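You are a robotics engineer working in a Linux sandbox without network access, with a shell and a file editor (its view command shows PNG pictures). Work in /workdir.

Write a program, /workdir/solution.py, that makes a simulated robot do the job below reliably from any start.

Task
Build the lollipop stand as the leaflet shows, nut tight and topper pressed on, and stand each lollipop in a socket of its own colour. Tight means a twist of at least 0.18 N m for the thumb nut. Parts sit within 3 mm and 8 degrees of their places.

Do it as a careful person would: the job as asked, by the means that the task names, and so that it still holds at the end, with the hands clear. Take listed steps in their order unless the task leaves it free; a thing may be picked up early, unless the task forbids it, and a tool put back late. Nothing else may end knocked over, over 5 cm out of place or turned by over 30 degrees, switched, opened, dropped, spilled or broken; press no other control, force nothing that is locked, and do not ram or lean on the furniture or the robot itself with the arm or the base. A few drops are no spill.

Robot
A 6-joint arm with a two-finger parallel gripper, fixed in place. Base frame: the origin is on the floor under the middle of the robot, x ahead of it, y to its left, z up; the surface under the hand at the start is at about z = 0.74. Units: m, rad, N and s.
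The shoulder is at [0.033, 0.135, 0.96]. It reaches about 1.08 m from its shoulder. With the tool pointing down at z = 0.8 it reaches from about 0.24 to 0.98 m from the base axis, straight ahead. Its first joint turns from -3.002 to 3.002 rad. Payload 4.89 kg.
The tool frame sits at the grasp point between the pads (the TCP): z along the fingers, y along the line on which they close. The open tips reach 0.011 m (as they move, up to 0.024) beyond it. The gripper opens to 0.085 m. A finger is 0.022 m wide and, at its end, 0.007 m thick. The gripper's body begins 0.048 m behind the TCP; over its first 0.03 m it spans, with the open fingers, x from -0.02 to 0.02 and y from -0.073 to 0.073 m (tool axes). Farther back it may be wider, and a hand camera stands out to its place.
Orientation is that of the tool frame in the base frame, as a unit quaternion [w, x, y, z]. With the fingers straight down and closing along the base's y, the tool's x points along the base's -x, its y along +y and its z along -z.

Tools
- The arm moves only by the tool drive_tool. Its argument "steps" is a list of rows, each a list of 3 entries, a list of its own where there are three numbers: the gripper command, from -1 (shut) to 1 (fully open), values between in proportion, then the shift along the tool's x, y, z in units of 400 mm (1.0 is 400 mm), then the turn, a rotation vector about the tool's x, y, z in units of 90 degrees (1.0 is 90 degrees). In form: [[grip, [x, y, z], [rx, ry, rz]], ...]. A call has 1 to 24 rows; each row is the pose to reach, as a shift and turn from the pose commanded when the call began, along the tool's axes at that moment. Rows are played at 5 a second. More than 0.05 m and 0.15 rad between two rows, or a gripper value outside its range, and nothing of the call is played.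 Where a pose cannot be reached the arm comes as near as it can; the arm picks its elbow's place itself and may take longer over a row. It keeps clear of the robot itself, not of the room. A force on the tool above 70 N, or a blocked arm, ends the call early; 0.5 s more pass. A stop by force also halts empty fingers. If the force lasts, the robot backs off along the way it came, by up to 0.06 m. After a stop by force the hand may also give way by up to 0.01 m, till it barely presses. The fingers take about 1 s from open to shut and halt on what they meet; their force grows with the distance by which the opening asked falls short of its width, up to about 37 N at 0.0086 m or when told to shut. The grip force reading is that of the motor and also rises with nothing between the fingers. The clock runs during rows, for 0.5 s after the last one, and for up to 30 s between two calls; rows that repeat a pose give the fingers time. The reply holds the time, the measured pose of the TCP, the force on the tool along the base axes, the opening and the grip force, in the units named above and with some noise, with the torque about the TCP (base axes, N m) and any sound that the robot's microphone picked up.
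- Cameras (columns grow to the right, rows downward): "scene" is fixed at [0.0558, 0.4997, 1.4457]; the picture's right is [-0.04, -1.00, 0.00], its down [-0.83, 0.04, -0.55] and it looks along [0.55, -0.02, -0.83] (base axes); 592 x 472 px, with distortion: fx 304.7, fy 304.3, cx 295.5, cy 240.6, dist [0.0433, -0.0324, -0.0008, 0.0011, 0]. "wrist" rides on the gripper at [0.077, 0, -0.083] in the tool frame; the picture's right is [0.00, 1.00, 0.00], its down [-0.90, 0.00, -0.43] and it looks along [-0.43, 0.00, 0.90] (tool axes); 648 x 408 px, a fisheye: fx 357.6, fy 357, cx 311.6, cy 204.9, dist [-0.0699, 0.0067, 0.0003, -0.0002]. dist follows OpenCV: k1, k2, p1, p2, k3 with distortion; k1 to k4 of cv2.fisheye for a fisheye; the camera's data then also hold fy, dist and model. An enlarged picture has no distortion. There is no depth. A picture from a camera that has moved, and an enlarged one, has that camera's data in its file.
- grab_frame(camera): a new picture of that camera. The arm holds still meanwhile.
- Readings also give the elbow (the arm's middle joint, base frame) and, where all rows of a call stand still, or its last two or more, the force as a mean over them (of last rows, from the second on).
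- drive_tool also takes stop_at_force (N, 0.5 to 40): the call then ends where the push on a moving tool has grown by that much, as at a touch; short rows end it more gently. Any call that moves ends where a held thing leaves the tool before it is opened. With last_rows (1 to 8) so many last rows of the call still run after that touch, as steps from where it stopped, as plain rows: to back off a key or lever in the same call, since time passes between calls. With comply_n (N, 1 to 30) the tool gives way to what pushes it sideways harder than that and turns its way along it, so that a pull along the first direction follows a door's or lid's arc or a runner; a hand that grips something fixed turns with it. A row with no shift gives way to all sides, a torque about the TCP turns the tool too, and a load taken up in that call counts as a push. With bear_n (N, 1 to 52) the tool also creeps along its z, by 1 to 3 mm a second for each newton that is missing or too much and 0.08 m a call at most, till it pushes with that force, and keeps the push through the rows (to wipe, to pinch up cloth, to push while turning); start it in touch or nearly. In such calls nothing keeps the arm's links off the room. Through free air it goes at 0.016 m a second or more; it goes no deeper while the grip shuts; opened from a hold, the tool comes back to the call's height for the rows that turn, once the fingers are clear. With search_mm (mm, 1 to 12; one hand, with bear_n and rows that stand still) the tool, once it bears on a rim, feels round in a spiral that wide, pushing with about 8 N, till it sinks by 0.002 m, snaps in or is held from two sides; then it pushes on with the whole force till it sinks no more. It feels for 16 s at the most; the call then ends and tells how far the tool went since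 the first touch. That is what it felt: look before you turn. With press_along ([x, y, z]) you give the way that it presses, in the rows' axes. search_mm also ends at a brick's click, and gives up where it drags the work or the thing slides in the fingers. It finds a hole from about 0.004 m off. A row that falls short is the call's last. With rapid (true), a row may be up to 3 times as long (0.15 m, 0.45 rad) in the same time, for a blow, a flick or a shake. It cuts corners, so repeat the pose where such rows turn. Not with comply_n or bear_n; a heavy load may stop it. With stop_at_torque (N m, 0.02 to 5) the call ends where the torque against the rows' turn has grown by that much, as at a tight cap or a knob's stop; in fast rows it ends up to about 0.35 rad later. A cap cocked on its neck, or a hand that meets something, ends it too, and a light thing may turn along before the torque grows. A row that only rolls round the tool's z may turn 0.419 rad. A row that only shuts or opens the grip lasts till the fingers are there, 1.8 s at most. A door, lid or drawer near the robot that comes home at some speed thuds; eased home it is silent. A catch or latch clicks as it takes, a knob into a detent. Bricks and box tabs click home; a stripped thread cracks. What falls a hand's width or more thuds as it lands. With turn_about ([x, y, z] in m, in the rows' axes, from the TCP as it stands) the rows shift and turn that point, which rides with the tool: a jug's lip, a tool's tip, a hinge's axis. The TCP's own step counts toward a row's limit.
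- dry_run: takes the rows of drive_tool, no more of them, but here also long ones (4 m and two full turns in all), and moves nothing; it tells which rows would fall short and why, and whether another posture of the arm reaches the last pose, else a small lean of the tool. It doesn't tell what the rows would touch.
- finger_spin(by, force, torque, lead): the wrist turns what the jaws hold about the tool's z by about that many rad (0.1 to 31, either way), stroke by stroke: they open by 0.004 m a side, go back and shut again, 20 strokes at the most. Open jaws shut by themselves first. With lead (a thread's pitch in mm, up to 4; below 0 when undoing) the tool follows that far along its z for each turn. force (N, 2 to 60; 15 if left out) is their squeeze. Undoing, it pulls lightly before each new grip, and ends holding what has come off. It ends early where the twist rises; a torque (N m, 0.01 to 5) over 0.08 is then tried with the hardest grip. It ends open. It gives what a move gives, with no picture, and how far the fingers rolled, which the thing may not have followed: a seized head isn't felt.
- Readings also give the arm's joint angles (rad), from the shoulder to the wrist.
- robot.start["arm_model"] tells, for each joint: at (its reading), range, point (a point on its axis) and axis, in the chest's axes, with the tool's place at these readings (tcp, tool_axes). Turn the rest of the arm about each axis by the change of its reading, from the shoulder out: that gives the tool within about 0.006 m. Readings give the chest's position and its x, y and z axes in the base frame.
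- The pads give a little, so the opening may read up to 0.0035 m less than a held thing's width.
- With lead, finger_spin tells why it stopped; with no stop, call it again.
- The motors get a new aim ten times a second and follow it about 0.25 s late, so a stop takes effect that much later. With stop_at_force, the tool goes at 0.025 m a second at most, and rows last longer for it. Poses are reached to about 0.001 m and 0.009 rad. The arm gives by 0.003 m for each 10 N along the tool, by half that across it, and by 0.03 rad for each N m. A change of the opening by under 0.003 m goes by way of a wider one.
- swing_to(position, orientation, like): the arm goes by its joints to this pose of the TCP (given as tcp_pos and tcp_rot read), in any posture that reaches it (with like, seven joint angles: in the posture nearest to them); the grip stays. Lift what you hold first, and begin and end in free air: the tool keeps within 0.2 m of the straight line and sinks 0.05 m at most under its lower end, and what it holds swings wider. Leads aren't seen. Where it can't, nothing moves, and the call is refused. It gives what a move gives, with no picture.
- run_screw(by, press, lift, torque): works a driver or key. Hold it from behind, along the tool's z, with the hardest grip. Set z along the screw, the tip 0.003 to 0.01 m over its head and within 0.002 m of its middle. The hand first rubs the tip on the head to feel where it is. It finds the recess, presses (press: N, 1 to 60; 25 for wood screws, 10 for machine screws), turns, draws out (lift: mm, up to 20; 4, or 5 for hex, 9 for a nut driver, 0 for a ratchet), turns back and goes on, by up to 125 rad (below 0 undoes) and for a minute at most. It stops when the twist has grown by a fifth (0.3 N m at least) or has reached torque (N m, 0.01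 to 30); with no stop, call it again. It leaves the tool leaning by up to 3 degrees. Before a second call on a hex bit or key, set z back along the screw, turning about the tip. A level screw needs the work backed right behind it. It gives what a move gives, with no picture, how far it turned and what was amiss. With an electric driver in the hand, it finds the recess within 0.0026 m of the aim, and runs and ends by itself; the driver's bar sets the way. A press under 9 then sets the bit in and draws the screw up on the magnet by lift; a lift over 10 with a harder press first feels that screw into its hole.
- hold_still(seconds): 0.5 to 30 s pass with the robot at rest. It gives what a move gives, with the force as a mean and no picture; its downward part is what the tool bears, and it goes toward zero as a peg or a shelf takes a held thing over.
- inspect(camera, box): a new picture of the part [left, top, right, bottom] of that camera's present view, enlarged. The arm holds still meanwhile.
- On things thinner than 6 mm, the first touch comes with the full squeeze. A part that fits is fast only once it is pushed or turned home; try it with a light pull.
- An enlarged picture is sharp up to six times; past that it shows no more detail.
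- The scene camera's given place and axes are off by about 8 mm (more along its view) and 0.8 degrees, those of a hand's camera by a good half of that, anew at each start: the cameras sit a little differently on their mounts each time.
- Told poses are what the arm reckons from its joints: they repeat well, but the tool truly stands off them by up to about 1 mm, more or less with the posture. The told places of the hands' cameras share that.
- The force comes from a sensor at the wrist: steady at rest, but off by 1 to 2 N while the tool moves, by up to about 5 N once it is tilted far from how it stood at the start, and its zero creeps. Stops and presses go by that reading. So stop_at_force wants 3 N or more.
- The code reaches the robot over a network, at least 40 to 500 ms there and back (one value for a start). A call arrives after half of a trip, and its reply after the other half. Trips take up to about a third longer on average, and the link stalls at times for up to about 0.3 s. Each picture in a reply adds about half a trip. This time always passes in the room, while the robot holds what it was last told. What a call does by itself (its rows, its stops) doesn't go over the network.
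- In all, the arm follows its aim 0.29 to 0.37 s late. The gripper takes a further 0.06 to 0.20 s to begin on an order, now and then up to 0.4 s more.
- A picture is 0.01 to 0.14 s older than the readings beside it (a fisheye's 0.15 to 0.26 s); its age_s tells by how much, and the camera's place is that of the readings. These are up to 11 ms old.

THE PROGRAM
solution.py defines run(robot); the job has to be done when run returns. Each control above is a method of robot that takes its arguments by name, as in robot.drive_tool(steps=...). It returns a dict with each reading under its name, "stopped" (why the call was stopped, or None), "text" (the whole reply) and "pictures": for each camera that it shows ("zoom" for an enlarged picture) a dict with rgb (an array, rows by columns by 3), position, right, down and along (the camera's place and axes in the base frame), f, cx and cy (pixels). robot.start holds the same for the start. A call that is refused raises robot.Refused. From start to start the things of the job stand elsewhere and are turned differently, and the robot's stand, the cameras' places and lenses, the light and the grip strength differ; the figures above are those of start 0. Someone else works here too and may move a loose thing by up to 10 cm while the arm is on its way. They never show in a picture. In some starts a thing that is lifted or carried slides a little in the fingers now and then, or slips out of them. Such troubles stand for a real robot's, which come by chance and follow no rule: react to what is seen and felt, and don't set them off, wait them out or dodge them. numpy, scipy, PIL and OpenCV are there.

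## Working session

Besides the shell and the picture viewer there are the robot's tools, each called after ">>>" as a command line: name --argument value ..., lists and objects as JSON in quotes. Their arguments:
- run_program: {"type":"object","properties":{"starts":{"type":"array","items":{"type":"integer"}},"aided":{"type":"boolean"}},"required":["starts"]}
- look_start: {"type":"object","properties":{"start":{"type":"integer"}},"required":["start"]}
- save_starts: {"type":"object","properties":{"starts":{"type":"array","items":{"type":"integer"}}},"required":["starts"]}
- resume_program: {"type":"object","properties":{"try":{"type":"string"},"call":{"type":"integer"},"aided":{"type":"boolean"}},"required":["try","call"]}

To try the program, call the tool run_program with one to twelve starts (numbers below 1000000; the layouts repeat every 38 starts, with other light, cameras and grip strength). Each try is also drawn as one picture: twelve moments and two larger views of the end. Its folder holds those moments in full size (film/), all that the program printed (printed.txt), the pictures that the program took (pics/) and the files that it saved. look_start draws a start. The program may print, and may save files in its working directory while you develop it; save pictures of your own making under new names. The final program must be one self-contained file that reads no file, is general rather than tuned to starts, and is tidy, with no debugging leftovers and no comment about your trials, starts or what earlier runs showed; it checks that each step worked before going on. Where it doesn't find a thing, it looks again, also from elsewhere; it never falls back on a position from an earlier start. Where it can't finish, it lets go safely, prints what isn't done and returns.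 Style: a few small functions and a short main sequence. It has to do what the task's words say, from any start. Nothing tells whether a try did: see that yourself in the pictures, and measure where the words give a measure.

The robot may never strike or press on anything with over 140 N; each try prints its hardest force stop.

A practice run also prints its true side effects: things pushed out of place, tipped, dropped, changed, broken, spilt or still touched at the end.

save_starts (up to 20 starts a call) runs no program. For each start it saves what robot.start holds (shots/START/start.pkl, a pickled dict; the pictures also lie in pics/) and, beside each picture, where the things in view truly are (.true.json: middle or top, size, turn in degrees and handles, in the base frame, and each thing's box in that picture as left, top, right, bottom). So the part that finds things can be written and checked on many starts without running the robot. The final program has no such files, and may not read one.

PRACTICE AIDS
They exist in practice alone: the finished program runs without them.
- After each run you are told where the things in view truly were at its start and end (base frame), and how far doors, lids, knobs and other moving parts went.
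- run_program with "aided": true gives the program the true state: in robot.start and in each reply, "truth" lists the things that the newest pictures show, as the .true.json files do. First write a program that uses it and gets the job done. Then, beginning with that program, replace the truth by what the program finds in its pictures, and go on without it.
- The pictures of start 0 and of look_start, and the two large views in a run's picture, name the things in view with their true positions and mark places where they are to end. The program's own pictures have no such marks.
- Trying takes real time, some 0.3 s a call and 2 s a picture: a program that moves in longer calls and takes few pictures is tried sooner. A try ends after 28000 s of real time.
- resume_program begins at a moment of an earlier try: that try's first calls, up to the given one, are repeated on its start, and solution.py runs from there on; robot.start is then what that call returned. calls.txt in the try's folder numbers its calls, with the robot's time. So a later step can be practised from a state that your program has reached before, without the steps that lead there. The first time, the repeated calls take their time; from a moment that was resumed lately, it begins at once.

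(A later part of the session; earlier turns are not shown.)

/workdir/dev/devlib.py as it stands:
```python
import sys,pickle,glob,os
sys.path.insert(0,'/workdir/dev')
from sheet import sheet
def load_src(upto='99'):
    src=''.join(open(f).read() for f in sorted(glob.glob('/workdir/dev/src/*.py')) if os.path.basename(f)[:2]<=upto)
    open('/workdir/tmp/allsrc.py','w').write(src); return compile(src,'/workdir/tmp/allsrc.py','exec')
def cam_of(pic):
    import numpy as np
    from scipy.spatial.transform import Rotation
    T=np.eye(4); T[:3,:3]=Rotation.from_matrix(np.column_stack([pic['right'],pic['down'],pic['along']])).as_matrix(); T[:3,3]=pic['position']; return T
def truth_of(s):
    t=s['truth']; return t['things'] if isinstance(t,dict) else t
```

```bash
cd /workdir/dev/src; cat 30_detect.py 40_plan.py
```

```text
# ---------------------------------------------------------------- finding things in pictures

FLAT = (0.01, 0.01, 0.0003, 0.001, 0.001, 0.2)
RESTING = (0.006, 0.006, 0.001, 0.01, 0.01, 0.15)
LEANING = (0.006, 0.006, 0.005, 0.25, 0.25, 0.15)
LYING = (0.003, 0.006, 0.006, 0.15, 0.06, 1e-6)


def ground_grid(views, height, step):
    """Points at this height, all over what the views show."""
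    rims = []
    for view in views:
        corners = view.lift(np.array(list(product(*[(0, size) for size in view.blind.shape[::-1]]))), height)
        rims.append(np.clip(corners, place_of(view.camera) - 240 * step, place_of(view.camera) + 240 * step))
    low, high = np.min(rims, (0, 1)), np.max(rims, (0, 1))
    x, y = np.meshgrid(np.arange(low[0], high[0] + step, step), np.arange(low[1], high[1] + step, step))
    return np.stack([x, y, np.full_like(x, height)], -1)


def colour_at(view, colour, points):
    return sample(view.masks[colour] * (1 - view.blind), view.project(points))


def round_patches(view, kind, height):
    """The most likely middles of round patches of a kind's colour and size."""
    grid = ground_grid([view], height, kind.radius / 5)
    rings = np.hypot(*np.mgrid[-8:9, -8:9])
    inner, outer = rings < 4.6, (rings > 5.9) & (rings < 8.1)
    kernel = inner / inner.sum() - 0.8 * outer / outer.sum()
    score = cv2.GaussianBlur(cv2.filter2D(colour_at(view, kind.colour, grid), -1, kernel), (3, 3), 0.6)
    peaks = (score > 0.3) & (score == cv2.dilate(score, np.ones((9, 9))))
    return grid[peaks][np.argsort(-score[peaks])[:kind.count + 4]]


def colour_match(view, poses, shape):
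    """For each pose: the share of points inside the pieces that show the piece's colour."""
    shares = []
    weights = (0.06 + 0.88 * (np.arange(16) * 0.618 % 1))[:, None]
    for piece in shape:
        if piece.colour in view.masks:
            picked = np.linspace(0, len(piece.points) - 1, 16).astype(int)
            inside = weights * piece.points[picked] + (1 - weights) * piece.points[::-1][picked]
            inside = 0.9 * inside + 0.1 * piece.points.mean(0)
            shares.append(colour_at(view, piece.colour, apply(poses, inside)).mean(-1))
    return np.mean(shares, 0)


def resting_poses(kind, spot, tilt):
    """Poses of a part whose middle is at or near this spot; a lying part's x points down."""
    yaws = np.radians(np.arange(0, 360, 4) if tilt else np.arange(0, 180, 5) if kind.keyed else [0])
    axes = turn(yaws[:, None] * UP) @ turn([0, tilt, 0])
    steps = np.arange(-3, 4) * (0.006 if kind is LONG_SLEEVE else 0)
    offsets = np.unique(list(product(steps, steps, [0])), axis=0)
    offsets = offsets[np.argsort(apart(offsets, 0))]
    return (frame(spot + offsets[:, None], axes) @ frame(-kind.middle * UP)).reshape(-1, 4, 4)


def refit(thing, views, reach):
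    """The thing as these views show it, starting from where it was thought to be."""
    kind, tilt = thing.kind, tilt_of(thing.pose)
    if tilt > 1:
        plays = [LYING]
    elif kind.keyed:
        plays = [RESTING]
    else:
        plays = [LEANING] if tilt > 0.1 or kind is TOPPER else [RESTING, LEANING]
    best = Thing(kind, thing.pose, -1)
    for play in plays:
        if best.score < 0.85:
            pose, score = fit(kind.shape, thing.pose, views, play, reach, frame(thing.middle, thing.pose[:3, :3]))
            if score > best.score + 0.1:
                best = Thing(kind, pose, score)
    return best


def sightings(view, kind, level=TABLE):
    """Each place where the view seems to show this kind of part, resting at this level."""
    rests = [] if kind.count > 1 else [(0, kind.middle)]
    for tilt, height in rests + ([kind.lying] if kind.lying else []):
        for spot in round_patches(view, kind, level + height):
            poses = resting_poses(kind, spot, tilt)
            match = colour_match(view, poses, kind.shape)
            if match.max() > 0.5 and view.shows(spot):
                thing = refit(Thing(kind, poses[match.argmax()]), [view], 0.005 + kind.radius / 10)
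                if thing.score > 0.5:
                    yield thing


def overlap(a, b):
    """Whether two things would fill the same space."""
    cores = [thing.middle + np.linspace(-1, 1, 5)[:, None] * axis_of(thing.pose)
             * max(0, thing.kind.length - thing.kind.middle - thing.kind.radius) for thing in (a, b)]
    return np.linalg.norm(cores[0][:, None] - cores[1], axis=2).min() < max(a.kind.radius, b.kind.radius) + 0.006


def likeliest(things, counts):
    """The best of these sightings: one to a place, and no more of a kind than its count."""
    kept = []
    for thing in sorted(things, key=lambda thing: -thing.score):
        if not any(overlap(thing, other) for other in kept) \
                and sum(other.kind is thing.kind for other in kept) < counts[thing.kind]:
            kept.append(thing)
    return kept


def find_rectangle(views, colour, size, yaws, grid, allowed=1):
    """The pose of the rectangle on this grid that is best filled with a colour and ringed by the table."""
    step = grid[0, 1, 0] - grid[0, 0, 0]
    inside, table = (np.max([colour_at(view, name, grid) for view in views], 0) for name in (colour, "table"))
    half = int(np.hypot(*size) / 2 / step) + 5
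    cells = step * np.stack(np.meshgrid(*2 * [np.arange(-half, half + 1)], [0]), -1)[:, :, 0]
    found = []
    for yaw in yaws:
        beyond = (abs(cells @ turn(yaw * UP))[..., :2] - np.divide(size, 2)).max(-1)
        inner, outer = beyond < 0, (beyond > 0) & (beyond < 3 * step)
        score = allowed * (cv2.filter2D(inside, -1, inner / inner.sum()) + cv2.filter2D(table, -1, outer / outer.sum()))
        found.append((score.max(), yaw, grid.reshape(-1, 3)[score.argmax()]))
    score, yaw, spot = max(found, key=lambda entry: entry[0])
    if score < 1:
        raise Trouble("the rack, the tray or the leaflet is not in sight")
    return frame(spot * [1, 1, 0] + TABLE * UP, turn(yaw * UP))


def best_fit(shape, poses, views, play, reach):
    return max((fit(shape, pose, views, play, reach) for pose in poses), key=lambda entry: entry[1])


def find_fixtures(views):
    """The rack, the tray, the leaflet that stands behind the rack, and the wall behind that."""
    grid, yaws = ground_grid(views, TABLE + 0.008, 0.006), np.radians(np.arange(0, 180, 3))
    board = find_rectangle(views, "wood", (0.218, 0.159), yaws, grid)
    rack = Thing(RACK, *best_fit(RACK.shape, spun(board, [0, np.pi]), views, FLAT, 0.008))
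    views = [view.behind(solids_of([rack])) for view in views]
    board = find_rectangle(views, "wood", (0.274, 0.051), yaws, grid)
    tray = Thing(TRAY, *fit(TRAY.shape, board, views, FLAT, 0.008))
    front = rack.pose if place_of(rack.pose) @ rack.pose[:3, 1] > 0 else spun(rack.pose, np.pi)
    behind_rack = (abs(apply(inv(front), grid)[..., :2] - [0, 0.25]) < [0.4, 0.2]).all(-1)
    yaws = bearing(front[:3, 0]) + np.radians(np.arange(-20, 21, 2))
    edge = find_rectangle(views, "white", (0.436, 0.04), yaws, grid, behind_rack) @ frame([0, -0.02, 0])
    leaflet = Thing(LEAFLET, *fit(LEAFLET.shape, edge, views, FLAT, 0.03))
    return [rack, tray, leaflet, Thing(WALL, frame(place_of(leaflet.pose), front[:3, :3]))]


def bare_places(views):
    """Points with nothing but table around them."""
    grid = ground_grid(views, TABLE, 0.01)
    table = np.max([colour_at(view, "table", grid) for view in views], 0)
    return grid[::4, ::4][cv2.erode(table, np.ones((7, 7)))[::4, ::4] > 0.5]


def find_foot(view):
    """The pose of the foot's disc, or None."""
    fits = [fit([DISC], frame(spot - FOOT.middle * UP), [view], (0.02, 0.02, 0.005, 1e-6, 1e-6, 1e-6), 0.015)
            for spot in round_patches(view, FOOT, TABLE + FOOT.middle)]
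    return next((pose for pose, score in fits if score > 0.5), None)


def find_fingertips(views, guess):
    """The pixel of the shut fingers' edge: their outline is the one thing that is never table."""
    solid = np.uint8(np.mean([view.masks["table"] for view in views], 0) < 0.1)
    labels = cv2.connectedComponents(cv2.morphologyEx(solid, cv2.MORPH_OPEN, np.ones((9, 9))))[1]
    fingers = labels == labels[int(guess[1]) + 60, int(guess[0])]
    top = np.argmax(fingers.sum(1) > 20)
    tips = np.array([np.flatnonzero(fingers[top + 10]).mean(), top])
    if np.linalg.norm(tips - guess) > 60:
        raise Trouble("the fingertips are not in sight")
    return tips


def calibrate(views, tips, tips_pixel):
    """The error of the camera's given pose, and the foot's pose, from views of the foot. `tips` holds
    the place of the fingertips for each view."""
    discs = [find_foot(view) for view in views]
    if any(disc is None for disc in discs):
        raise Trouble("the foot is not in sight")
    matches = [match_edges(view, disc, [DISC], 0.002) for view, disc in zip(views, discs)]
    play = np.array([0.005] * 3 + [0.01] * 3 + [0.02, 0.02, 0.001])
    middle = np.mean([place_of(disc) for disc in discs], 0) * [1, 1, 0] + TABLE * UP

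    def errors(state):
        fix, foot = twist((state * play)[:6]), frame(middle + (state * play)[6:])
        rims = [misses(edges._replace(view=edges.view.moved(fix)), foot)[edges.clear] for edges in matches]
        seen = np.mean([view.moved(fix).project(point) for view, point in zip(views, tips)], 0)
        return np.concatenate([*rims, np.tile(seen - tips_pixel, 30), state])

    state = least_squares(errors, np.zeros(9), loss="soft_l1", f_scale=0.7).x
    if np.percentile(abs(errors(state)), 85) > 1.2:
        raise Trouble("the pictures of the foot disagree")
    return twist((state * play)[:6]), frame(middle + (state * play)[6:])


def find_post(disc, views):
    """The foot, turned as its flat post is."""
    yaws = np.radians(np.arange(0, 180, 15))
    return Thing(FOOT, *best_fit(POST_END, spun(disc, yaws), views, (0.0005, 0.0005, 0.0005, 1e-6, 1e-6, 0.2), 0.003))


# ---------------------------------------------------------------- keeping clear

BACK_OFF, MAX_REACH = 0.025, 0.808


class Relief:
    """How high things stand over each point of the table. Whatever is above it can come straight down."""

    CELL, CORNER, SIZE = 0.002, np.array([-0.8, -1.4]), 1400

    def __init__(self, solids, ground=TABLE):
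        self.solids, self.ground, self.maps = sorted(solids, key=lambda points: points[:, 2].max()), ground, {}

    def widened(self, margin):
        if margin not in self.maps:
            heights = self.maps[margin] = np.full((self.SIZE, self.SIZE), self.ground, np.float32)
            for points in self.solids:
                rim = cv2.convexHull(np.int32(16 * (points[:, :2] - self.CORNER) / self.CELL))
                top = max(points[:, 2].max(), self.ground)
                cv2.fillConvexPoly(heights, rim, top, shift=4)
                cv2.polylines(heights, [rim], True, top, int(2 * margin / self.CELL), shift=4)
        return self.maps[margin]

    def rise(self, points, margin):
        """How far each set of points has to rise to clear what stands within this margin of it."""
        cells = np.int32((points[..., :2] - self.CORNER) / self.CELL + 0.5).clip(0, self.SIZE - 1)
        return (self.widened(margin)[cells[..., 1], cells[..., 0]] - points[..., 2]).max(-1)


ALOFT = Relief([], TABLE + 0.265)  # over everything that belongs on the table


def skin(solids, spacing):
    """Points all over the faces of these lofts."""
    points = []
    for corners in solids:
        counts = [int(np.linalg.norm(np.diff(corners, axis=axis), axis=-1).max() / spacing) + 2 for axis in range(3)]
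        grid = np.einsum("ai,bj,ck,ijkd->abcd", *[np.linspace([1, 0], [0, 1], count) for count in counts], corners)
        outside = np.ones(counts, bool)
        outside[1:-1, 1:-1, 1:-1] = False
        points.append(grid[outside])
    return np.concatenate(points)


@lru_cache(None)
def finger_points(width, gap):
    """Where the fingers pass between this opening and this grip."""
    return skin(finger_solids(gap) + finger_solids(width)[:2] + finger_solids(width)[4:6], 0.007)


def part_points(kind):
    rims = np.concatenate([piece.points[::3] for piece in kind.shape])
    return np.concatenate([rims * scale for scale in (1, 0.75, 0.5, 0.25)])


BODY_POINTS = skin(BODY_SOLIDS + CAMERA_SOLIDS, 0.014)
BODY_POINTS = np.concatenate([BODY_POINTS, BODY_POINTS - BACK_OFF * UP])
HAND_POINTS = np.concatenate([BODY_POINTS, finger_points(0, FULL_GAP)])


def line(poses, step=0.04):
    """Rows along these poses, at most a step and 0.13 rad apart."""
    poses = np.asarray(poses)
    turns = rotvec_of(np.swapaxes(poses[:-1, :3, :3], 1, 2) @ poses[1:, :3, :3])
    shifts = np.diff(place_of(poses), axis=0)
    efforts = np.maximum(np.linalg.norm(shifts, axis=1) / step, np.linalg.norm(turns, axis=1) / 0.13) + 1e-9
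    ends = np.cumsum(efforts)
    marks = np.linspace(0, ends[-1], int(ends[-1]) + 2)[1:]
    leg = np.searchsorted(ends, marks).clip(0, len(ends) - 1)
    share = (1 - (ends[leg] - marks) / efforts[leg])[:, None]
    return list(frame(place_of(poses[leg]) + share * shifts[leg], poses[leg, :3, :3] @ turn(share * turns[leg])))


def within_reach(tools):
    """These poses, drawn toward the shoulder where they are too far."""
    for _ in range(4):
        excess = np.maximum(posture(tools).reach - MAX_REACH - 0.003, 0)[..., None]
        tools = shifted(tools, -excess * unit((place_of(tools) - SHOULDER) * [1, 1, 0]))
    return tools


def made_safe(tools, relief, points):
    """These poses, raised until the arm and these points of the tool are well clear."""
    rise = np.maximum(relief.rise(apply(tools, points), 0.016) + 0.02, relief.rise(posture(tools).links, 0.07) + 0.07)
    return shifted(tools, np.maximum(rise, 0)[..., None] * UP)


def crossing(start, end, relief, points):
    """Rows that take the tool straight up, over whatever is in the way, and straight down."""
    ends = np.array([start, end])
    rolls, offsets = posture(ends).roll, place_of(ends) - SHOULDER
    size = max(apart(*offsets) / 0.015, abs(rolls[1] - rolls[0]) / 0.1, angle_between(*axis_of(ends)) / 0.06)
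    blend = np.linspace([1, 0], [0, 1], int(size) + 2)
    level = blend @ offsets * [1, 1, 0]
    level = unit(level) * np.maximum(apart(level, 0), blend @ np.minimum(apart(offsets, 0), 0.45))[:, None]
    tools = tool_pose(SHOULDER + level + blend @ offsets * UP, unit(blend @ axis_of(ends)), blend @ rolls)
    for _ in range(2):
        heights = maximum_filter1d(made_safe(tools, relief, points)[:, 2, 3], 5)
        tools[:, 2, 3] = np.minimum(np.maximum.accumulate(heights), np.maximum.accumulate(heights[::-1])[::-1])
        tools = within_reach(tools)
    return line([start, tools[0]]) + line(tools) + line([tools[-1], end])


# ---------------------------------------------------------------- choosing how to hold a part

LEANS, SPINS = np.radians(np.arange(-10, 111, 10)), np.radians(np.arange(0, 360, 10))
OPENINGS = ((0.018, 0.005, 0), (0.014, 0.002, 0.7), (0.007, 0.002, 2))  # beyond the part's width, margin, cost
HALT_COST = 4

Grip = namedtuple("Grip", "cost tool gap")


@dataclass(eq=False)
class Spot:
    """Where a part may be put: a pose on a host, or on the table without one."""
    seat: np.ndarray
    host: Thing = None
    depth: float = 0  # how far the part slides on to its seat
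    onward: float = 0  # the cost of taking it on from there

    @property
    def pose(self):
        return self.host.pose @ self.seat if self.host else self.seat


def holds(kind):
    """Tool poses in a part's frame, for each lean from its axis and each spin about it."""
    axes = turn(np.outer(np.pi - LEANS, [0, 1, 0]))
    heights = np.maximum(kind.grip, 0.0013 + PAD_HALF * (np.cos(LEANS) + abs(np.sin(LEANS))))
    leaning = frame(np.outer(heights, UP) - (tip_reach(kind.width) - PAD_HALF) * axes[:, :, 2], axes)
    return spun(np.eye(4), SPINS) @ leaning[:, None]


def judge(relief, kind, tools):
    """For each tool pose: its cost (endless where it won't do), the pose raised as far as the
    fingers need, and the opening to use there."""
    arm, tilt, skew = posture(tools), np.pi - tilt_of(tools), abs(tools[..., 2, 1])
    reach = np.maximum(arm.reach, posture(shifted(tools, 0.05 * UP)).reach)
    strain = ((tilt / 0.7) ** 2 + (skew / 0.2) ** 2 + 0.1 * abs(arm.roll) + (np.maximum(reach - 0.76, 0) / 0.04) ** 2
              + (np.maximum(0.2 - arm.span, 0) / 0.1) ** 2)
    good = (tilt < 1.02) & (skew < 0.38) & (reach < MAX_REACH) & (arm.span > 0.06) & (abs(arm.roll) < 3)
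    good[good] = relief.rise(arm.links[good], 0.07) < -0.07
    good[good] = relief.rise(apply(tools[good], BODY_POINTS), 0.008) < -0.006
    costs, rises = np.full((2, len(OPENINGS)) + good.shape, np.inf)
    for level, (extra, margin, cost) in enumerate(OPENINGS):
        fingers = apply(tools[good], finger_points(kind.width, kind.width + extra))
        rises[level][good] = rise = np.maximum(relief.rise(fingers, margin) + 0.0012, 0)
        costs[level][good] = np.where(rise < min(0.006, 0.35 * kind.length), strain[good] + cost + rise / 0.003, np.inf)
    best = costs.argmin(0)
    rise = np.minimum(np.take_along_axis(rises, best[None], 0)[0], 1)
    return Grip(costs.min(0), shifted(tools, rise[..., None] * UP), kind.width + np.array(OPENINGS)[best, 0])


def effort(tools, present):
    """The cost of getting to these tool poses."""
    return (0.3 * abs(posture(tools).roll - posture(present).roll) + 2 * apart(place_of(tools), place_of(present))
            + 0.6 * angle_between(axis_of(tools), axis_of(present)))


def cheapest(grips, extra):
    total = grips.cost + extra
    best = np.unravel_index(total.argmin(), total.shape)
    return Grip(total[best], grips.tool[best], grips.gap[best])


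def cost_of_spot(relief, kind, spot):
    """The cost of putting a part there, for each hold that it may come in."""
    cost = judge(relief, kind, spot.pose @ holds(kind)).cost
    if kind.keyed and spot.host:
        return np.minimum(cost, np.roll(cost, len(SPINS) // 2, 1))
    return cost.min(1, keepdims=True) + 0 * SPINS


def pick_options(thing, obstacles):
    """Every grip on a thing where it is. A ring that lies on its side may be stood on either end."""
    kind, poses = thing.kind, [thing.pose]
    if kind.keyed:
        obstacles = obstacles + [piece.points for piece in thing.pieces if piece.colour not in (None, "hole")]
    if kind.middle == kind.length / 2 and tilt_of(thing.pose) > 1:
        poses.append(thing.pose @ frame(kind.length * UP, turn([np.pi, 0, 0])))
    poses = np.array(poses)[:, None, None]
    return judge(Relief(obstacles), kind, poses @ holds(kind))


def plan_pick(scene, thing, goals, present):
    """The best grip on a thing, and the spots to take it to: the goals and, where it has to change
    its hold on the way, halts. Without goals, any halt will do."""
    kind, obstacles = thing.kind, solids_of(scene.things(but=thing))
    relief, picks = Relief(obstacles), pick_options(thing, obstacles)
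    onward = reduce(np.minimum, [cost_of_spot(relief, kind, goal) for goal in goals], np.inf)
    halts = scene.halts(kind, relief) if cheapest(picks, onward).cost > picks.cost.min() + HALT_COST + 2 else []
    costs = [cost_of_spot(relief, kind, halt) for halt in halts]
    for _ in range(2):
        for halt, cost in zip(halts, costs):
            halt.onward = HALT_COST + (cost + (onward if goals else 0)).min()
            onward = np.minimum(onward, cost + halt.onward)
    return cheapest(picks, onward + effort(picks.tool, present)), goals + halts


def plan_put(scene, kind, hold, spots, present):
    """The best of these spots for a part that has this pose in the hand, and the grip that leaves it there."""
    relief, options = Relief(solids_of(scene.things())), [(Grip(np.inf, None, None), None)]
    for spot in spots:
        tools = spun(spot.pose, np.array([0, np.pi]) if kind.keyed and spot.host else SPINS) @ inv(hold)
        options.append((cheapest(judge(relief, kind, tools), spot.onward + effort(tools, present)), spot))
    return min(options, key=lambda option: option[0].cost)
```

```bash
cd /workdir/dev/src; cat 50_arm.py 55_scene.py
```

```text
# ---------------------------------------------------------------- the robot

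WIDE, NEAR = [106, 0, 518, 230], [150, 70, 474, 270]
SHUT_TIPS = np.array([0.011, 0, 0.0195])


class Arm:
    """The robot with its last readings, the pose last asked of it, and its camera's corrections."""

    def __init__(self, robot):
        self.robot = robot
        self.read(robot.start)
        self.aim, self.readings, self.gap = self.pose, 1, FULL_GAP
        self.fix, self.balance = np.eye(4), None
        self.held = None  # a thing with its pose in the tool's frame

    def read(self, reply):
        if "tcp_pos" in reply:
            self.pose = frame(reply["tcp_pos"], Rotation.from_quat(np.roll(reply["tcp_rot"], -1)).as_matrix())
            self.width = reply["width"]
        return reply

    def call(self, control, **arguments):
        try:
            return self.read(getattr(self.robot, control)(**arguments))
        except self.robot.Refused as refusal:
            raise Trouble(str(refusal)) from refusal

    def track(self, aim):
        """Rows count from the pose last asked, which is never told: average it from the readings."""
        error = inv(aim) @ self.pose
        six = np.concatenate([place_of(error), rotvec_of(error[:3, :3])])
        lost = np.linalg.norm(six[:3]) > 0.003 or np.linalg.norm(six[3:]) > 0.03
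        self.readings = 1 if lost else min(self.readings + 1, 5)
        self.aim = aim @ twist(six / self.readings)

    def drive(self, poses, **options):
        """Play rows. Returns why they were stopped, or None."""
        for first in range(0, len(poses), 20):
            chunk = np.array(poses[first:first + 20])
            rows = [[2 * float(self.gap) / FULL_GAP - 1, (place_of(row) / 0.4).tolist(),
                     (rotvec_of(row[:3, :3]) / (np.pi / 2)).tolist()] for row in inv(self.aim) @ chunk]
            stopped = self.call("drive_tool", steps=rows, **options)["stopped"]
            self.track(self.pose if stopped else chunk[-1])
            if stopped:
                self.readings = 0
                return stopped
        return None

    def check_hold(self):
        if self.held and self.width < self.held.kind.width / 2:
            name, self.held = self.held.kind.name, None
            raise Trouble(f"the {name} slipped out of the fingers")

    def move(self, rows):
        """Play rows that lead through free air."""
        stopped = self.drive(rows + rows[-1:])
        self.check_hold()
        if stopped or np.linalg.norm(place_of(self.pose) - place_of(rows[-1])) > 0.01:
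            raise Trouble(stopped or "the arm fell short")

    def slide(self, *poses):
        """Go straight from pose to pose."""
        self.move([row for leg in zip((self.aim,) + poses, poses) for row in line(leg)])

    @property
    def points(self):
        """Points all over the hand and what it holds."""
        held = [apply(self.held.pose, part_points(self.held.kind))] if self.held else []
        return np.concatenate([HAND_POINTS] + held)

    def travel(self, goal, relief):
        self.move(crossing(self.aim, goal, relief, self.points))

    def set_gap(self, gap):
        self.gap = gap
        self.drive(2 * [self.aim])

    def snap(self, box=WIDE):
        return self.call("inspect", camera="wrist", box=box)["pictures"]["zoom"], self.pose, self.width

    def view(self, picture, tool, width):
        hand = [apply(tool, solid.reshape(-1, 3)) for solid in finger_solids(width) + BODY_SOLIDS]
        return View(picture, self.balance, self.fix).behind(hand)

    def look(self, box=WIDE):
        return self.view(*self.snap(box))


def lookout(target, height, roll=0.0, lean=0.0, angle=0.2):
    """A tool pose at this height from which the camera sees a point at this angle from the fingers'
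    direction. The fingers lean away from the robot by `lean`."""
    z = np.sin(lean) * heading(bearing(target - SHOULDER)) - np.cos(lean) * UP
    tool = tool_pose(target * [1, 1, 0] + height * UP, z, np.float64(roll))
    for _ in range(3):
        eye, ray = apply(tool, [0.077, 0, -0.083])[0], tool[:3, :3] @ [-np.sin(angle), 0, np.cos(angle)]
        tool = tool_pose(place_of(tool) + target - (eye + ray * (target[2] - eye[2]) / ray[2]), z, np.float64(roll))
    return within_reach(tool)


def survey_poses(foot, turned=0.0):
    """Tool poses whose pictures cover the table round the foot."""
    middle = bearing(foot - SHOULDER) + 0.13 + turned
    far = min(apart(foot, SHOULDER) + 0.27, 0.83)
    rows = [(far, 1.24, 0.11, angle) for angle in (-0.6, -0.2, 0.2, 0.6)]
    rows += [(far / 2 + 0.1, 1.15, 0, angle) for angle in (0.6, 0, -0.6)]
    return [lookout(SHOULDER * [1, 1, 0] + radius * heading(middle + angle) + TABLE * UP, height, 3 * turned, lean)
            for radius, height, lean, angle in rows]


def foot_poses(foot):
    """Tool poses that show the foot from five sides."""
    return [lookout(foot, *way) for way in ((1.06, -2.2, 0.25, 0.2), (1.06, -1.1, 0, 0), (1.06, 0, -0.2, 0.25),
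                                            (1.14, 1.1, 0, 0.3), (1.06, 2.2, 0.1, -0.05))]


# ---------------------------------------------------------------- what is where

class Scene:
    """The fixtures, the stand with all that is on it, and the loose parts."""

    def __init__(self, views, foot):
        self.rack, self.tray, self.leaflet, self.wall = find_fixtures(views)
        self.foot, self.stand, self.loose, self.doubts = foot, [foot], [], []
        self.bare = bare_places(views)
        self.discover(views, LOOSE)

    def things(self, but=None):
        return [thing for thing in [self.rack, self.tray, self.leaflet, self.wall] + self.stand + self.loose
                if thing is not but]

    def loose_parts(self, kind):
        return [thing for thing in self.loose if thing.kind is kind]

    def relief(self):
        """For crossing the table: it also clears loose parts that have been moved unseen."""
        return Relief(solids_of(self.things(but=self.wall)), TABLE + 0.07)

    def unhidden(self, view, thing):
        """The view without what may stand in front of a thing."""
        others = solids_of(other for other in self.things(but=self.wall) if other is not thing)
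        return view.behind(points for points in others if points[:, 2].max() > thing.middle[2]
                           and 0 < view.depth(points.mean(0)) < view.depth(thing.middle))

    def discover(self, views, kinds):
        """Look for those parts of these kinds whose places are not known."""
        known = self.stand + self.loose
        counts = {kind: kind.count - sum(thing.kind is kind for thing in known) for kind in kinds}
        views = [view.behind(solids_of(self.stand + [self.leaflet])) for view in views]
        found = [thing for view in views for kind in kinds if counts[kind] > 0 for thing in sightings(view, kind)
                 if not any(overlap(thing, other) for other in self.loose)]
        for thing in found:
            thing.score -= 0.2 * sum(doubt.kind is thing.kind and overlap(thing, doubt) for doubt in self.doubts)
        for thing in likeliest([thing for thing in found if thing.score > 0.3], counts):
            again = refit(thing, views, 0.006)
            self.loose.append(again if again.score > 0.5 else thing)

    def observe(self, view):
        """Bring the loose parts up to date with a view."""
        for thing in list(self.loose):
            if view.shows(thing.middle) and (clear := self.unhidden(view, thing)).shows(thing.middle):
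                seen = refit(thing, [clear], 0.006) if view.depth(thing.middle) < 0.3 else None
                if seen and seen.score > 0.7:
                    thing.pose = seen.pose
                elif is_gone(thing, clear):
                    self.loose.remove(thing)
        self.discover([view], LOOSE)

    def confirm(self, thing, view):
        """Make sure of a thing from close by."""
        seen = refit(thing, [self.unhidden(view, thing)], 0.008)
        if seen.score > 0.55:
            thing.pose = seen.pose
        else:
            self.loose.remove(thing)
            self.doubts.append(thing)
        self.observe(view)
        if thing not in self.loose:
            raise Trouble(f"the {thing.kind.name} is not where it was")

    def stand_shape(self):
        return [Piece(piece.colour, apply(inv(self.foot.pose), piece.points))
                for thing in self.stand for piece in thing.pieces]

    def find_stand(self, views):
        """Find the stand, wherever it has been pushed."""
        if not self.fit_stand(views, self.foot.pose, 0.005):
            shifts = 0.008 * np.array(list(product(range(-15, 16), range(-15, 16), [0])))
            guesses = np.concatenate([shifted(pose, shifts) for pose in spun(self.foot.pose, np.arange(-9, 9) * np.pi / 18)])
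            match = sum(colour_match(view, guesses, self.stand_shape()) for view in views)
            self.fit_stand(views, guesses[match.argmax()], 0.015)
            if not any(thing.kind.sockets for thing in self.stand):
                self.foot.pose = find_post(self.foot.pose, views).pose

    def fit_stand(self, views, guess, reach):
        """Move the stand as a whole to where the views show it, if they do."""
        pose, score = fit(self.stand_shape(), guess, views, (0.005, 0.005, 0.0005, 1e-6, 1e-6, 0.05), reach)
        if score > 0.5:
            change = pose @ inv(self.foot.pose)
            for thing in self.stand:
                thing.pose = change @ thing.pose
        return score > 0.5

    def fit_host(self, host, view):
        """Refine the pose of what a part is to go on or in."""
        if host is not self.rack and not self.fit_stand([view], self.foot.pose, 0.005):
            raise Trouble("the stand is not where it was")
        covers = [Piece(None, apply(inv(host.pose), points))
                  for points in solids_of(thing for thing in self.stand + self.loose if thing is not host)]
        play = (0.002, 0.002, 0.001, 0.003, 0.003, 0.04)
        pose, score = fit(host.kind.shape + covers, host.pose, [view], play, 0.005 if host is self.rack else 0.003)
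        if score > 0.4:
            host.pose = pose
        elif host is self.rack:
            raise Trouble("the rack is not where it was")

    def halts(self, kind, relief):
        """Free spots where a part may be left for a while: in the rack or on the table."""
        free = self.bare[(relief.rise(self.bare[:, None], max(0.07, kind.radius + 0.02)) < 0.001)
                         & (apart(self.bare, self.foot.middle) > 0.16 + kind.radius)]
        places = []
        for place in free[np.argsort(abs(apart(free, SHOULDER) - 0.55) + 0.3 * apart(free, self.foot.middle))]:
            if len(places) < 4 and all(apart(place, other) > 0.1 for other in places):
                places.append(place)
        spots = [Spot(frame(place)) for place in places] if kind.count == 1 else [
            Spot(frame(mouth - SOCKET_DEPTH * UP), self.rack, SOCKET_DEPTH) for _, mouth in RACK.sockets
            if relief.rise(apply(self.rack.pose, mouth), 0.016) < 0.002]
        for place, yaw in product(places if kind.lying and kind.length > 0.05 else [], (-1.5, 0, 1.5)):
            axes = turn((bearing(place - SHOULDER) + yaw) * UP) @ turn([0, kind.lying[0], 0])
            spots.append(Spot(frame(place + kind.lying[1] * UP + 0.02 * axes[:, 2] * [1, 1, 0], axes)
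                              @ frame(-kind.middle * UP)))
        return spots


def is_gone(thing, view):
    """Whether the view shows bare table or board where a thing should be."""
    ring = thing.middle + 0.75 * thing.kind.radius * heading(np.arange(12) * np.pi / 6)
    own, table, wood = (colour_at(view, colour, ring).mean() for colour in (thing.kind.colour, "table", "wood"))
    return own < 0.25 and table + wood > 0.6


def roughly_find_foot(arm):
    """Where the foot is: from the fixed camera, or else from a sweep with the hand's."""
    picture = arm.robot.start["pictures"]["scene"]
    for angle in np.array([0, 0.5, -0.5, 1, -1, 1.5, -1.5, 0]) + bearing(place_of(arm.pose)):
        for spot in round_patches(View(picture, white_balance([picture])), FOOT, TABLE + FOOT.middle):
            return spot
        arm.travel(lookout(0.6 * heading(angle) + TABLE * UP, 1.24), ALOFT)
        picture = arm.snap()[0]
    raise Trouble("the foot is not in sight")


def survey(arm):
    """Look the table over with shut fingers, and measure the camera's own pose on the way."""
    arm.gap = 0
    foot = roughly_find_foot(arm)
    for turned in (0, 0.15, -0.15):
        try:
            shots = []
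            for pose in foot_poses(foot) + survey_poses(foot, turned):
                arm.travel(pose, ALOFT)
                shots.append(arm.snap())
            arm.fix, arm.balance = np.eye(4), white_balance([shot[0] for shot in shots])
            views, tips = [View(shot[0], arm.balance) for shot in shots], [apply(shot[1], SHUT_TIPS)[0] for shot in shots]
            foot = next((place_of(disc) for disc in map(find_foot, views[::-1]) if disc is not None), foot)
            arm.fix, disc = calibrate(views[:5], tips, find_fingertips(views, views[0].project(tips[0])))
            views = [arm.view(*shot) for shot in shots]
            return Scene(views, find_post(disc, views[:5]))
        except Trouble as trouble:
            failure = trouble
    raise failure
```

```bash
cd /workdir/dev/src; cat 60_job.py; cat ../x_debug.py ../dbg.py ../edit.py ../build.sh
```

```text
# ---------------------------------------------------------------- picking up and putting down

def backed_off(tool, rise=0.0):
    return shifted(tool, rise * UP - BACK_OFF * axis_of(tool))


def close_to(a, b):
    return np.linalg.norm(place_of(a) - place_of(b)) < 0.02 and np.linalg.norm(rotvec_of(a[:3, :3].T @ b[:3, :3])) < 0.3


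def measure_hold(arm, view):
    """See how the held part sits between the fingers; it may have slid or turned."""
    kind, pose = arm.held.kind, arm.pose @ arm.held.pose
    x = unit(np.cross(arm.pose[:3, 1], axis_of(pose)))
    pivot = frame(along(pose, kind.grip), np.column_stack([x, np.cross(axis_of(pose), x), axis_of(pose)]))
    ball = kind.grip == kind.middle
    snug = (0.002, 0.0007, 0.002, 0.06 if ball else 0.01, 0.1 if ball else 0.02, 0.05 if kind.keyed else 1e-6)
    loose = (0.006, 0.001, 0.006, 0.2 if ball else 0.02, 0.2, 0.1 if kind.keyed else 1e-6)
    best, score = fit(kind.shape, pose, [view], snug, 0.006, pivot)
    for angle in (0, 0.2, -0.2, 0.45, -0.45, 0.8, -0.8):
        if score < 0.8:
            turned = pivot @ twist(np.array([0, 0, 0, 0, angle, 0]))
            other = fit(kind.shape, turned @ inv(pivot) @ pose, [view], loose, 0.012, turned)
            best, score = other if other[1] > score + 0.1 else (best, score)
    if score < 0.45:
        raise Trouble(f"the {kind.name} is not seen in the hand")
    arm.held = Thing(kind, inv(arm.pose) @ best, score)
    return view.behind(solids_of([Thing(kind, best)]))


def pick(arm, scene, thing, goals):
    """Take a thing up, after a close look at it. Returns the spots that it may go to."""
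    for looks in range(5):
        grip, spots = plan_pick(scene, thing, goals, arm.pose)
        if grip.cost == np.inf:
            raise Trouble(f"there is no way to grip the {thing.kind.name}")
        arm.gap, above = grip.gap, backed_off(grip.tool, 0.045)
        if looks and close_to(above, arm.pose):
            break
        arm.travel(above, scene.relief())
        scene.confirm(thing, arm.look())
    arm.slide(above)
    nearly = shifted(grip.tool, -0.008 * axis_of(grip.tool))
    if arm.drive(line([above, backed_off(grip.tool), nearly], 0.005) + line([nearly, grip.tool], 0.002), stop_at_force=5):
        if np.linalg.norm(place_of(arm.pose) - place_of(grip.tool)) > 0.004:
            raise Trouble(f"something is in the way of the fingers at the {thing.kind.name}")
        arm.slide(shifted(arm.pose, 0.001 * UP))
    arm.set_gap(0)
    scene.loose.remove(thing)
    if not -0.005 < arm.width - thing.kind.width < 0.003:
        arm.set_gap(grip.gap)
        raise Trouble(f"the fingers did not close on the {thing.kind.name}")
    arm.held = Thing(thing.kind, inv(arm.pose) @ thing.pose)
    arm.slide(within_reach(shifted(arm.aim, 0.07 * UP)))
    measure_hold(arm, arm.look(NEAR if thing.kind.count > 1 else WIDE))
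    return spots


def standoff(arm, scene, spot, tool):
    """A pose near a spot from which the camera sees both the held part and where it is to go."""
    if spot.host is not scene.foot:
        return shifted(tool, (spot.depth + 0.014) * UP)
    aside = unit(-tool[:3, 0] * [1, 1, 0]) * (0.015 if arm.held.kind.keyed else arm.held.kind.radius + 0.015)
    return within_reach(made_safe(shifted(tool, (spot.depth + 0.02) * UP + aside), scene.relief(), arm.points))


def lower(arm, spot, tool):
    """Feel the way down to a tool pose, slowly where the part may meet an edge. Returns how far short it stopped."""
    edges = np.array([spot.depth, spot.depth + POST_TOP - STUD_TOP, 0])
    heights = [spot.depth + 0.005]
    while heights[-1] > -0.001:
        heights.append(max(heights[-1] - (0.0015 if abs(edges - heights[-1]).min() < 0.008 else 0.005), -0.001))
    rows = [shifted(tool, height * UP) for height in heights]
    arm.slide(shifted(tool, (arm.aim[2, 3] - tool[2, 3]) * UP), rows[0])
    arm.drive(rows, stop_at_force=4 if arm.held.kind.count > 1 else 8)
    arm.check_hold()
    return arm.pose[2, 3] - tool[2, 3]


def put(arm, scene, spots):
    """Carry the held part to the best of these spots and leave it there. Returns that spot and the part."""
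    kind, seen = arm.held.kind, None
    for _ in range(8):
        grip, spot = plan_put(scene, kind, arm.held.pose, spots, arm.pose)
        if grip.cost == np.inf:
            raise Trouble(f"there is no way to put the {kind.name} down")
        near = standoff(arm, scene, spot, grip.tool)
        if spot is seen and close_to(near, arm.pose):
            if lower(arm, spot, grip.tool) < (0.006 if kind.count > 1 else 0.004):
                return spot, release(arm, spot, grip)
            arm.slide(shifted(arm.aim, (near[2, 3] - arm.aim[2, 3]) * UP))
        if close_to(near, arm.pose):
            arm.slide(near)
        else:
            arm.travel(near, scene.relief())
        view, seen = measure_hold(arm, arm.look(NEAR if kind.count > 1 else WIDE)), spot
        if spot.host:
            scene.fit_host(spot.host, view)
    raise Trouble(f"the {kind.name} does not go into its place")


def release(arm, spot, grip):
    """Let go of the held part, back away, and see that it stands on its spot."""
    kind = arm.held.kind
    if kind is TOPPER and spot.host:
        press(arm)
    arm.held = None
    arm.set_gap(grip.gap)
    arm.slide(backed_off(arm.aim), backed_off(arm.aim, 0.04))
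    return Thing(kind, spot.pose)


def press(arm):
    """Press the topper home."""
    arm.drive(line([arm.aim, shifted(arm.aim, -0.012 * UP)], 0.001), stop_at_force=18)


def move_part(arm, scene, thing, goals):
    """Pick a thing up and put it on a goal or a halt. Returns whether it was a goal."""
    spot, thing = put(arm, scene, pick(arm, scene, thing, goals))
    view = scene.unhidden(arm.look(), thing)
    seen = refit(thing, [view], 0.005)
    there = seen.score > 0.5 and np.linalg.norm(seen.middle - thing.middle) < 0.008
    if not there and (spot not in goals or colour_match(view, thing.pose, thing.kind.shape) < 0.2):
        raise Trouble(f"the {thing.kind.name} did not stay where it was put")
    (scene.stand if spot in goals else scene.loose).append(seen if there else thing)
    return spot in goals


def recover(arm, scene):
    """After trouble: get the hand empty and up in the free air."""
    arm.slide(within_reach(shifted(backed_off(arm.aim) if not arm.held else arm.aim, 0.05 * UP)))
    if arm.held:
        kind = arm.held.kind
        halts = [spot for spot in scene.halts(kind, Relief(solids_of(scene.things()))) if not spot.host]
        grip, spot = plan_put(scene, kind, arm.held.pose, halts, arm.pose)
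        tool = grip.tool if grip.cost < np.inf else lookout(place_of(halts[0].pose), TABLE + 0.02, angle=0.55)
        arm.travel(shifted(tool, 0.09 * UP), scene.relief())
        arm.drive(line([arm.aim, tool], 0.002), stop_at_force=4)
        scene.loose.append(Thing(kind, arm.pose @ arm.held.pose))
        arm.held = None
        arm.set_gap(kind.width + 0.02)
        arm.slide(shifted(arm.aim, 0.1 * UP))
    views, arm.gap = [], 0
    for pose in foot_poses(place_of(scene.foot.pose))[1:4]:
        arm.travel(pose, ALOFT)
        views.append(arm.look())
    scene.find_stand(views)
    for view in views:
        scene.observe(view)


# ---------------------------------------------------------------- the job

TRIES = 5


def seek(arm, scene, kind):
    """The loose parts of a kind. If none is known, look for one: near the hand, then all over the table."""
    foot = place_of(scene.foot.pose)
    poses = [lookout(place_of(arm.pose) * [1, 1, 0] + TABLE * UP, 1.05)]
    poses += survey_poses(foot, 0.1) + foot_poses(foot) + survey_poses(foot, -0.3) + survey_poses(foot, 0.4)
    for pose in poses:
        if not scene.loose_parts(kind):
            arm.gap = 0
            arm.travel(made_safe(pose, scene.relief(), arm.points), scene.relief())
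            scene.observe(arm.look())
    if not scene.loose_parts(kind):
        raise Trouble(f"the {kind.name} is not in sight")
    return scene.loose_parts(kind)


def next_move(arm, scene, kind, goals):
    """The thing to move next and its goals: a part of this kind, or else a neighbour that blocks it."""
    things = seek(arm, scene, kind)
    cost, thing = min(((plan_pick(scene, thing, goals, arm.pose)[0].cost, thing) for thing in things),
                      key=lambda entry: entry[0])
    if cost < np.inf:
        return thing, goals
    for other in sorted(scene.loose, key=lambda other: apart(other.middle, thing.middle))[1:]:
        if apart(other.middle, thing.middle) < 0.15 and plan_pick(scene, other, [], arm.pose)[0].cost < np.inf:
            return other, []
    return thing, goals


def bring(arm, scene, kind, goals):
    """Take a part of this kind to one of the goals, through halts and troubles as they come."""
    failure = "it was set down too often"
    for _ in range(TRIES):
        try:
            if move_part(arm, scene, *next_move(arm, scene, kind, goals)):
                return
        except Trouble as trouble:
            failure = trouble
            recover(arm, scene)
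    raise Trouble(f"the {kind.name} is not in its place: {failure}")


def clear_foot(arm, scene):
    """Move away what could not be gripped any more under the rim of the large tier."""
    tier = solids_of([Thing(LARGE_TIER, shifted(scene.foot.pose, STACK[LARGE_TIER] * UP)),
                      Thing(SMALL_TIER, shifted(scene.foot.pose, STACK[SMALL_TIER] * UP))])
    for _ in range(8):
        trapped = [thing for thing in scene.loose if apart(thing.middle, scene.foot.middle) < 0.14
                   and pick_options(thing, tier).cost.min() > 2]
        for thing in trapped[:1]:
            try:
                move_part(arm, scene, thing, [])
            except Trouble:
                recover(arm, scene)


def tighten(arm, scene):
    """Spin the nut down until the wrist feels the twist that makes it tight."""
    nut = scene.stand[-1]
    tool = tool_pose(nut.middle + 0.0165 * UP, -UP, np.float64(0))
    arm.gap = NUT.width + 0.016
    arm.travel(shifted(tool, 0.04 * UP), scene.relief())
    arm.drive(line([arm.aim, tool], 0.003), stop_at_force=5)
    for _ in range(6):
        stopped = arm.call("finger_spin", by=31, force=15, torque=0.25, lead=1.0)["stopped"]
        arm.track(arm.pose)
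        if stopped and "torque" in stopped:
            break
    else:
        raise Trouble("the thumb nut does not get tight")
    arm.slide(shifted(arm.aim, 0.06 * UP))
    nut.pose = shifted(scene.foot.pose, NUT_TIGHT * UP)


def build_stand(arm, scene):
    for kind, height in STACK.items():
        if kind is LARGE_TIER:
            clear_foot(arm, scene)
        bring(arm, scene, kind, [Spot(frame(height * UP), scene.foot, STUD_TOP - height)])
        if kind is NUT:
            tighten(arm, scene)


def free_sockets(scene, colour):
    spots = [Spot(frame(mouth - SOCKET_DEPTH * UP), tier, SOCKET_DEPTH)
             for tier in scene.stand for own, mouth in tier.kind.sockets if own == colour]
    return [spot for spot in spots if not any(apart(place_of(spot.pose), thing.middle) < 0.015 for thing in scene.stand)]


def stand_lollipops(arm, scene):
    for colour, kind in LOLLIPOPS.items():
        while free_sockets(scene, colour):
            bring(arm, scene, kind, free_sockets(scene, colour))


def run(robot):
    arm = Arm(robot)
    try:
        scene = survey(arm)
        build_stand(arm, scene)
        stand_lollipops(arm, scene)
        arm.travel(made_safe(lookout(place_of(scene.foot.pose), 1.12), scene.relief(), arm.points), scene.relief())
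        arm.look()
    except Trouble as trouble:
        print("Not done:", trouble)


# ================================================================ development only
import pickle as _pickle, time as _time, os as _os, traceback as _tb
_log = open("log.txt", "w", buffering=1)
_state = dict(n=0, calls=0, clock=0, arm=None, scene=None, im=None, view=None)
np.set_printoptions(precision=1, suppress=True, linewidth=200)


def _say(*a):
    print(f"[{_state['calls']:4d} {_state['clock']:6.1f}]", *a, file=_log)


def _wrap(owner, name):
    def deco(new):
        old = owner[name] if isinstance(owner, dict) else getattr(owner, name)
        def both(*a, **k):
            return new(old, *a, **k)
        if isinstance(owner, dict):
            owner[name] = both
        else:
            setattr(owner, name, both)
    return deco


def _mm(v):
    return np.asarray(v) * 1000


def _lean(hold):
    a = -axis_of(hold)
    return np.degrees([np.arctan2(a[0], a[2]), np.arcsin(a[1])])


@_wrap(Arm, "call")
def _(old, self, control, **k):
    _state["arm"] = self
    _state["calls"] += 1
    r = old(self, control, **k)
    _state["clock"] = r.get("clock", _state["clock"])
    _state["truth"] = r.get("truth")
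    heard = [l for l in r.get("text", "").split("\n") if "heard" in l]
    if r.get("stopped") or heard or control == "finger_spin":
        _say("   ", control, "STOP" if r.get("stopped") else "", r.get("stopped"), heard, "F", r.get("contact_force"), "z", r.get("tcp_pos"), "w", r.get("width"))
    return r


@_wrap(Arm, "snap")
def _(old, self, *a):
    shot = old(self, *a)
    _state["n"] += 1
    _os.makedirs("shots", exist_ok=True)
    scene = _state["scene"]
    pack = lambda things: [(t.kind.name, t.pose.copy()) for t in things]
    pic = dict(shot[0], rgb=cv2.imencode(".png", shot[0]["rgb"])[1])
    _pickle.dump(dict(pic=pic, tool=shot[1], width=shot[2], fix=self.fix, balance=self.balance, truth=_state["truth"],
                      held=pack([self.held] if self.held else []), calls=_state["calls"],
                      scene=scene and dict(fixtures=pack(scene.things()[:4]), stand=pack(scene.stand), loose=pack(scene.loose), bare=scene.bare)),
                 open(f"shots/{_state['n']:03d}.pkl", "wb"))
    return shot


@_wrap(Scene, "__init__")
def _(old, self, *a):
    old(self, *a)
    _state["scene"] = self
    _say("scene: foot", _mm(place_of(self.foot.pose)), "yaw", np.degrees(bearing(self.foot.pose[:3, 0])).round(1), round(self.foot.score, 2),
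         "fixtures", [round(t.score, 2) for t in self.things()[:3]], "loose", len(self.loose),
         [(t.kind.name, round(t.score, 2)) for t in self.loose if t.score < 0.75], "fix", _mm(place_of(_state["arm"].fix)), np.degrees(rotvec_of(_state["arm"].fix[:3, :3])))


@_wrap(Scene, "confirm")
def _(old, self, thing, view):
    before, known = thing.pose, list(self.loose)
    seen = refit(thing, [self.unhidden(view, thing)], 0.008)
    _say(f"  #{_state['n']} confirm", thing.kind.name, f"s {seen.score:.2f} moved", _mm(seen.middle - thing.middle), f"tilt {np.degrees(tilt_of(seen.pose)):.0f}")
    old(self, thing, view)


@_wrap(Scene, "observe")
def _(old, self, view):
    known = list(self.loose)
    old(self, view)
    gone, new = [t for t in known if t not in self.loose], [t for t in self.loose if t not in known]
    if gone or new:
        _say(f"  #{_state['n']} observe: gone", [(t.kind.name, _mm(t.middle).round()) for t in gone], "new", [(t.kind.name, _mm(t.middle).round(), round(t.score, 2)) for t in new])


@_wrap(Scene, "fit_host")
def _(old, self, host, view):
    before, _state["fits"] = host.pose, []
    try:
        old(self, host, view)
    finally:
        _say(f"       host {host.kind.name}", _mm(place_of(host.pose) - place_of(before)), "turn", np.degrees(rotvec_of(host.pose[:3, :3] @ before[:3, :3].T)), "s", _state["fits"])


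@_wrap(globals(), "fit")
def _(old, *a):
    r = old(*a)
    _state.setdefault("fits", []).append(round(float(r[1]), 2))
    return r


@_wrap(globals(), "measure_hold")
def _(old, arm, view):
    before, _state["fits"] = arm.held, []
    try:
        return old(arm, view)
    finally:
        h, k = arm.held, arm.held.kind
        _say(f"  #{_state['n']} hold s", _state["fits"], "grip", _mm(along(h.pose, k.grip)), "lean", _lean(h.pose), "tip moved", _mm(place_of(h.pose) - place_of(before.pose)), f"w {arm.width * 1000:.1f}")


@_wrap(globals(), "pick")
def _(old, arm, scene, thing, goals):
    t = _time.process_time()
    grip, spots = plan_pick(scene, thing, goals, arm.pose)
    _say("PICK", thing.kind.name, _mm(thing.middle).round(), f"cost {grip.cost:.1f} gap {grip.gap * 1000:.0f} lean", _lean(inv(grip.tool) @ thing.pose).round(), "goals", len(goals), "halts", len(spots) - len(goals), f"{_time.process_time() - t:.1f}s")
    return old(arm, scene, thing, goals)


@_wrap(globals(), "lower")
def _(old, arm, spot, tool, *a):
    r = old(arm, spot, tool, *a)
    _say("   lower on", spot.host.kind.name if spot.host else "table", f"short {r * 1000:.1f} raised {((tool @ arm.held.pose)[2, 3] - spot.pose[2, 3]) * 1000:.1f}", "side", _mm(place_of(arm.pose) - place_of(tool))[:2])
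    return r


@_wrap(globals(), "move_part")
def _(old, arm, scene, thing, goals):
    r = old(arm, scene, thing, goals)
    t = (scene.stand if r else scene.loose)[-1]
    _say(f"  #{_state['n']} left", t.kind.name, "at goal" if r else "at halt", f"s {t.score:.2f} from foot", _mm(place_of(t.pose) - place_of(scene.foot.pose)), f"tilt {np.degrees(tilt_of(t.pose)):.1f}")
    return r


def _trouble(self, *a):
    Exception.__init__(self, *a)
    _say("!! TROUBLE", *a)


Trouble.__init__ = _trouble


@_wrap(globals(), "run")
def _(old, robot):
    t = _time.time()
    try:
        old(robot)
    except Exception:
        _say(_tb.format_exc())
        print("CRASH")
    _say(f"END real {_time.time() - t:.0f}s cpu {_time.process_time():.0f}s pictures {_state['n']}")
from devlib import *
exec(load_src('60'))
np.set_printoptions(precision=1,suppress=True,linewidth=200)
KINDS={k.name:k for k in LOOSE+[FOOT,RACK,TRAY,LEAFLET,WALL]}
def un(l): return [Thing(KINDS[n],p) for n,p in l]
class FakeArm(Arm):
    def __init__(s,d):
        s.pose=s.aim=d['tool']; s.width=d['width']; s.fix=d['fix']; s.balance=d['balance']; s.held=(un(d['held']) or [None])[0]
def load(run,n,later=None):
    d=pickle.load(open(glob.glob(f'/workdir/runs/{run}*/shots/{n:03d}.pkl')[0],'rb'))
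    d['pic']['rgb']=cv2.imdecode(d['pic']['rgb'],1)
    e=d if later is None else pickle.load(open(glob.glob(f'/workdir/runs/{run}*/shots/{later:03d}.pkl')[0],'rb'))
    if later: d.update(fix=e['fix'],balance=e['balance'])
    arm=FakeArm(d); sc=None
    if e['scene']:
        sc=Scene.__new__(Scene); sc.rack,sc.tray,sc.leaflet,sc.wall=un(e['scene']['fixtures']); sc.stand=un(e['scene']['stand']); sc.foot=sc.stand[0]; sc.loose=un(e['scene']['loose']); sc.bare=e['scene']['bare']; sc.doubts=[]
    if arm.balance is None: arm.balance=white_balance([d['pic']])
    return arm,sc,arm.view(d['pic'],d['tool'],d['width'])
def draw(v,things,reach=0.002,im=None):
    if im is None:
        im=np.clip(v.rgb*(110/v.level),0,255).astype('u1')[:,:,::-1].copy()
        cv2.drawContours(im,cv2.findContours(v.blind,cv2.RETR_LIST,cv2.CHAIN_APPROX_NONE)[0],-1,(255,255,0),1)
    for t in things:
        if t.kind is WALL: continue
        e=match_edges(v,t.pose,t.kind.shape,reach); p=v.project(apply(t.pose,e.points)); m=abs(misses(e,t.pose))
        for q,c,x in zip(p,e.clear,m): cv2.circle(im,tuple((q*8).round().astype(int)),8,(0,255,0) if c and x<1.2 else (0,255,255) if c else (0,0,255),-1,cv2.LINE_AA,3)
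    return im
def show(run,ns,cols=3,w=648,later=None):
    ims=[]
    for n in ns:
        arm,sc,v=load(run,n,later); th=(sc.things() if sc else [])+([Thing(arm.held.kind,arm.pose@arm.held.pose)] if arm.held else [])
        im=draw(v,th); cv2.putText(im,str(n),(5,25),0,.8,(0,0,255),2); ims.append(im)
    sheet(ims,'/workdir/tmp/a.png',cols,w)
if __name__=='__main__':
    ns=list(map(int,sys.argv[2:])); show(sys.argv[1],ns,3,648 if len(ns)<=3 else 540)
def sub(p,*pairs):
    p='/workdir/dev/'+('' if p.startswith('x_') else 'src/')+p; s=open(p).read()
    for a,b in pairs:
        assert s.count(a)>=1,(p,a)
        s=s.replace(a,b)
    open(p,'w').write(s)
def cut(p,start,end,new):
    p='/workdir/dev/'+('' if p.startswith('x_') else 'src/')+p; s=open(p).read(); a=s.index(start); b=s.index(end,a+1) if end else len(s)
    open(p,'w').write(s[:a]+new+s[b:])
#!/bin/bash
# usage: build.sh [extra files appended]  -> /workdir/solution.py
cd /workdir; cat dev/src/*.py "$@" > solution.py; python3 -m py_compile solution.py && wc -l solution.py
```

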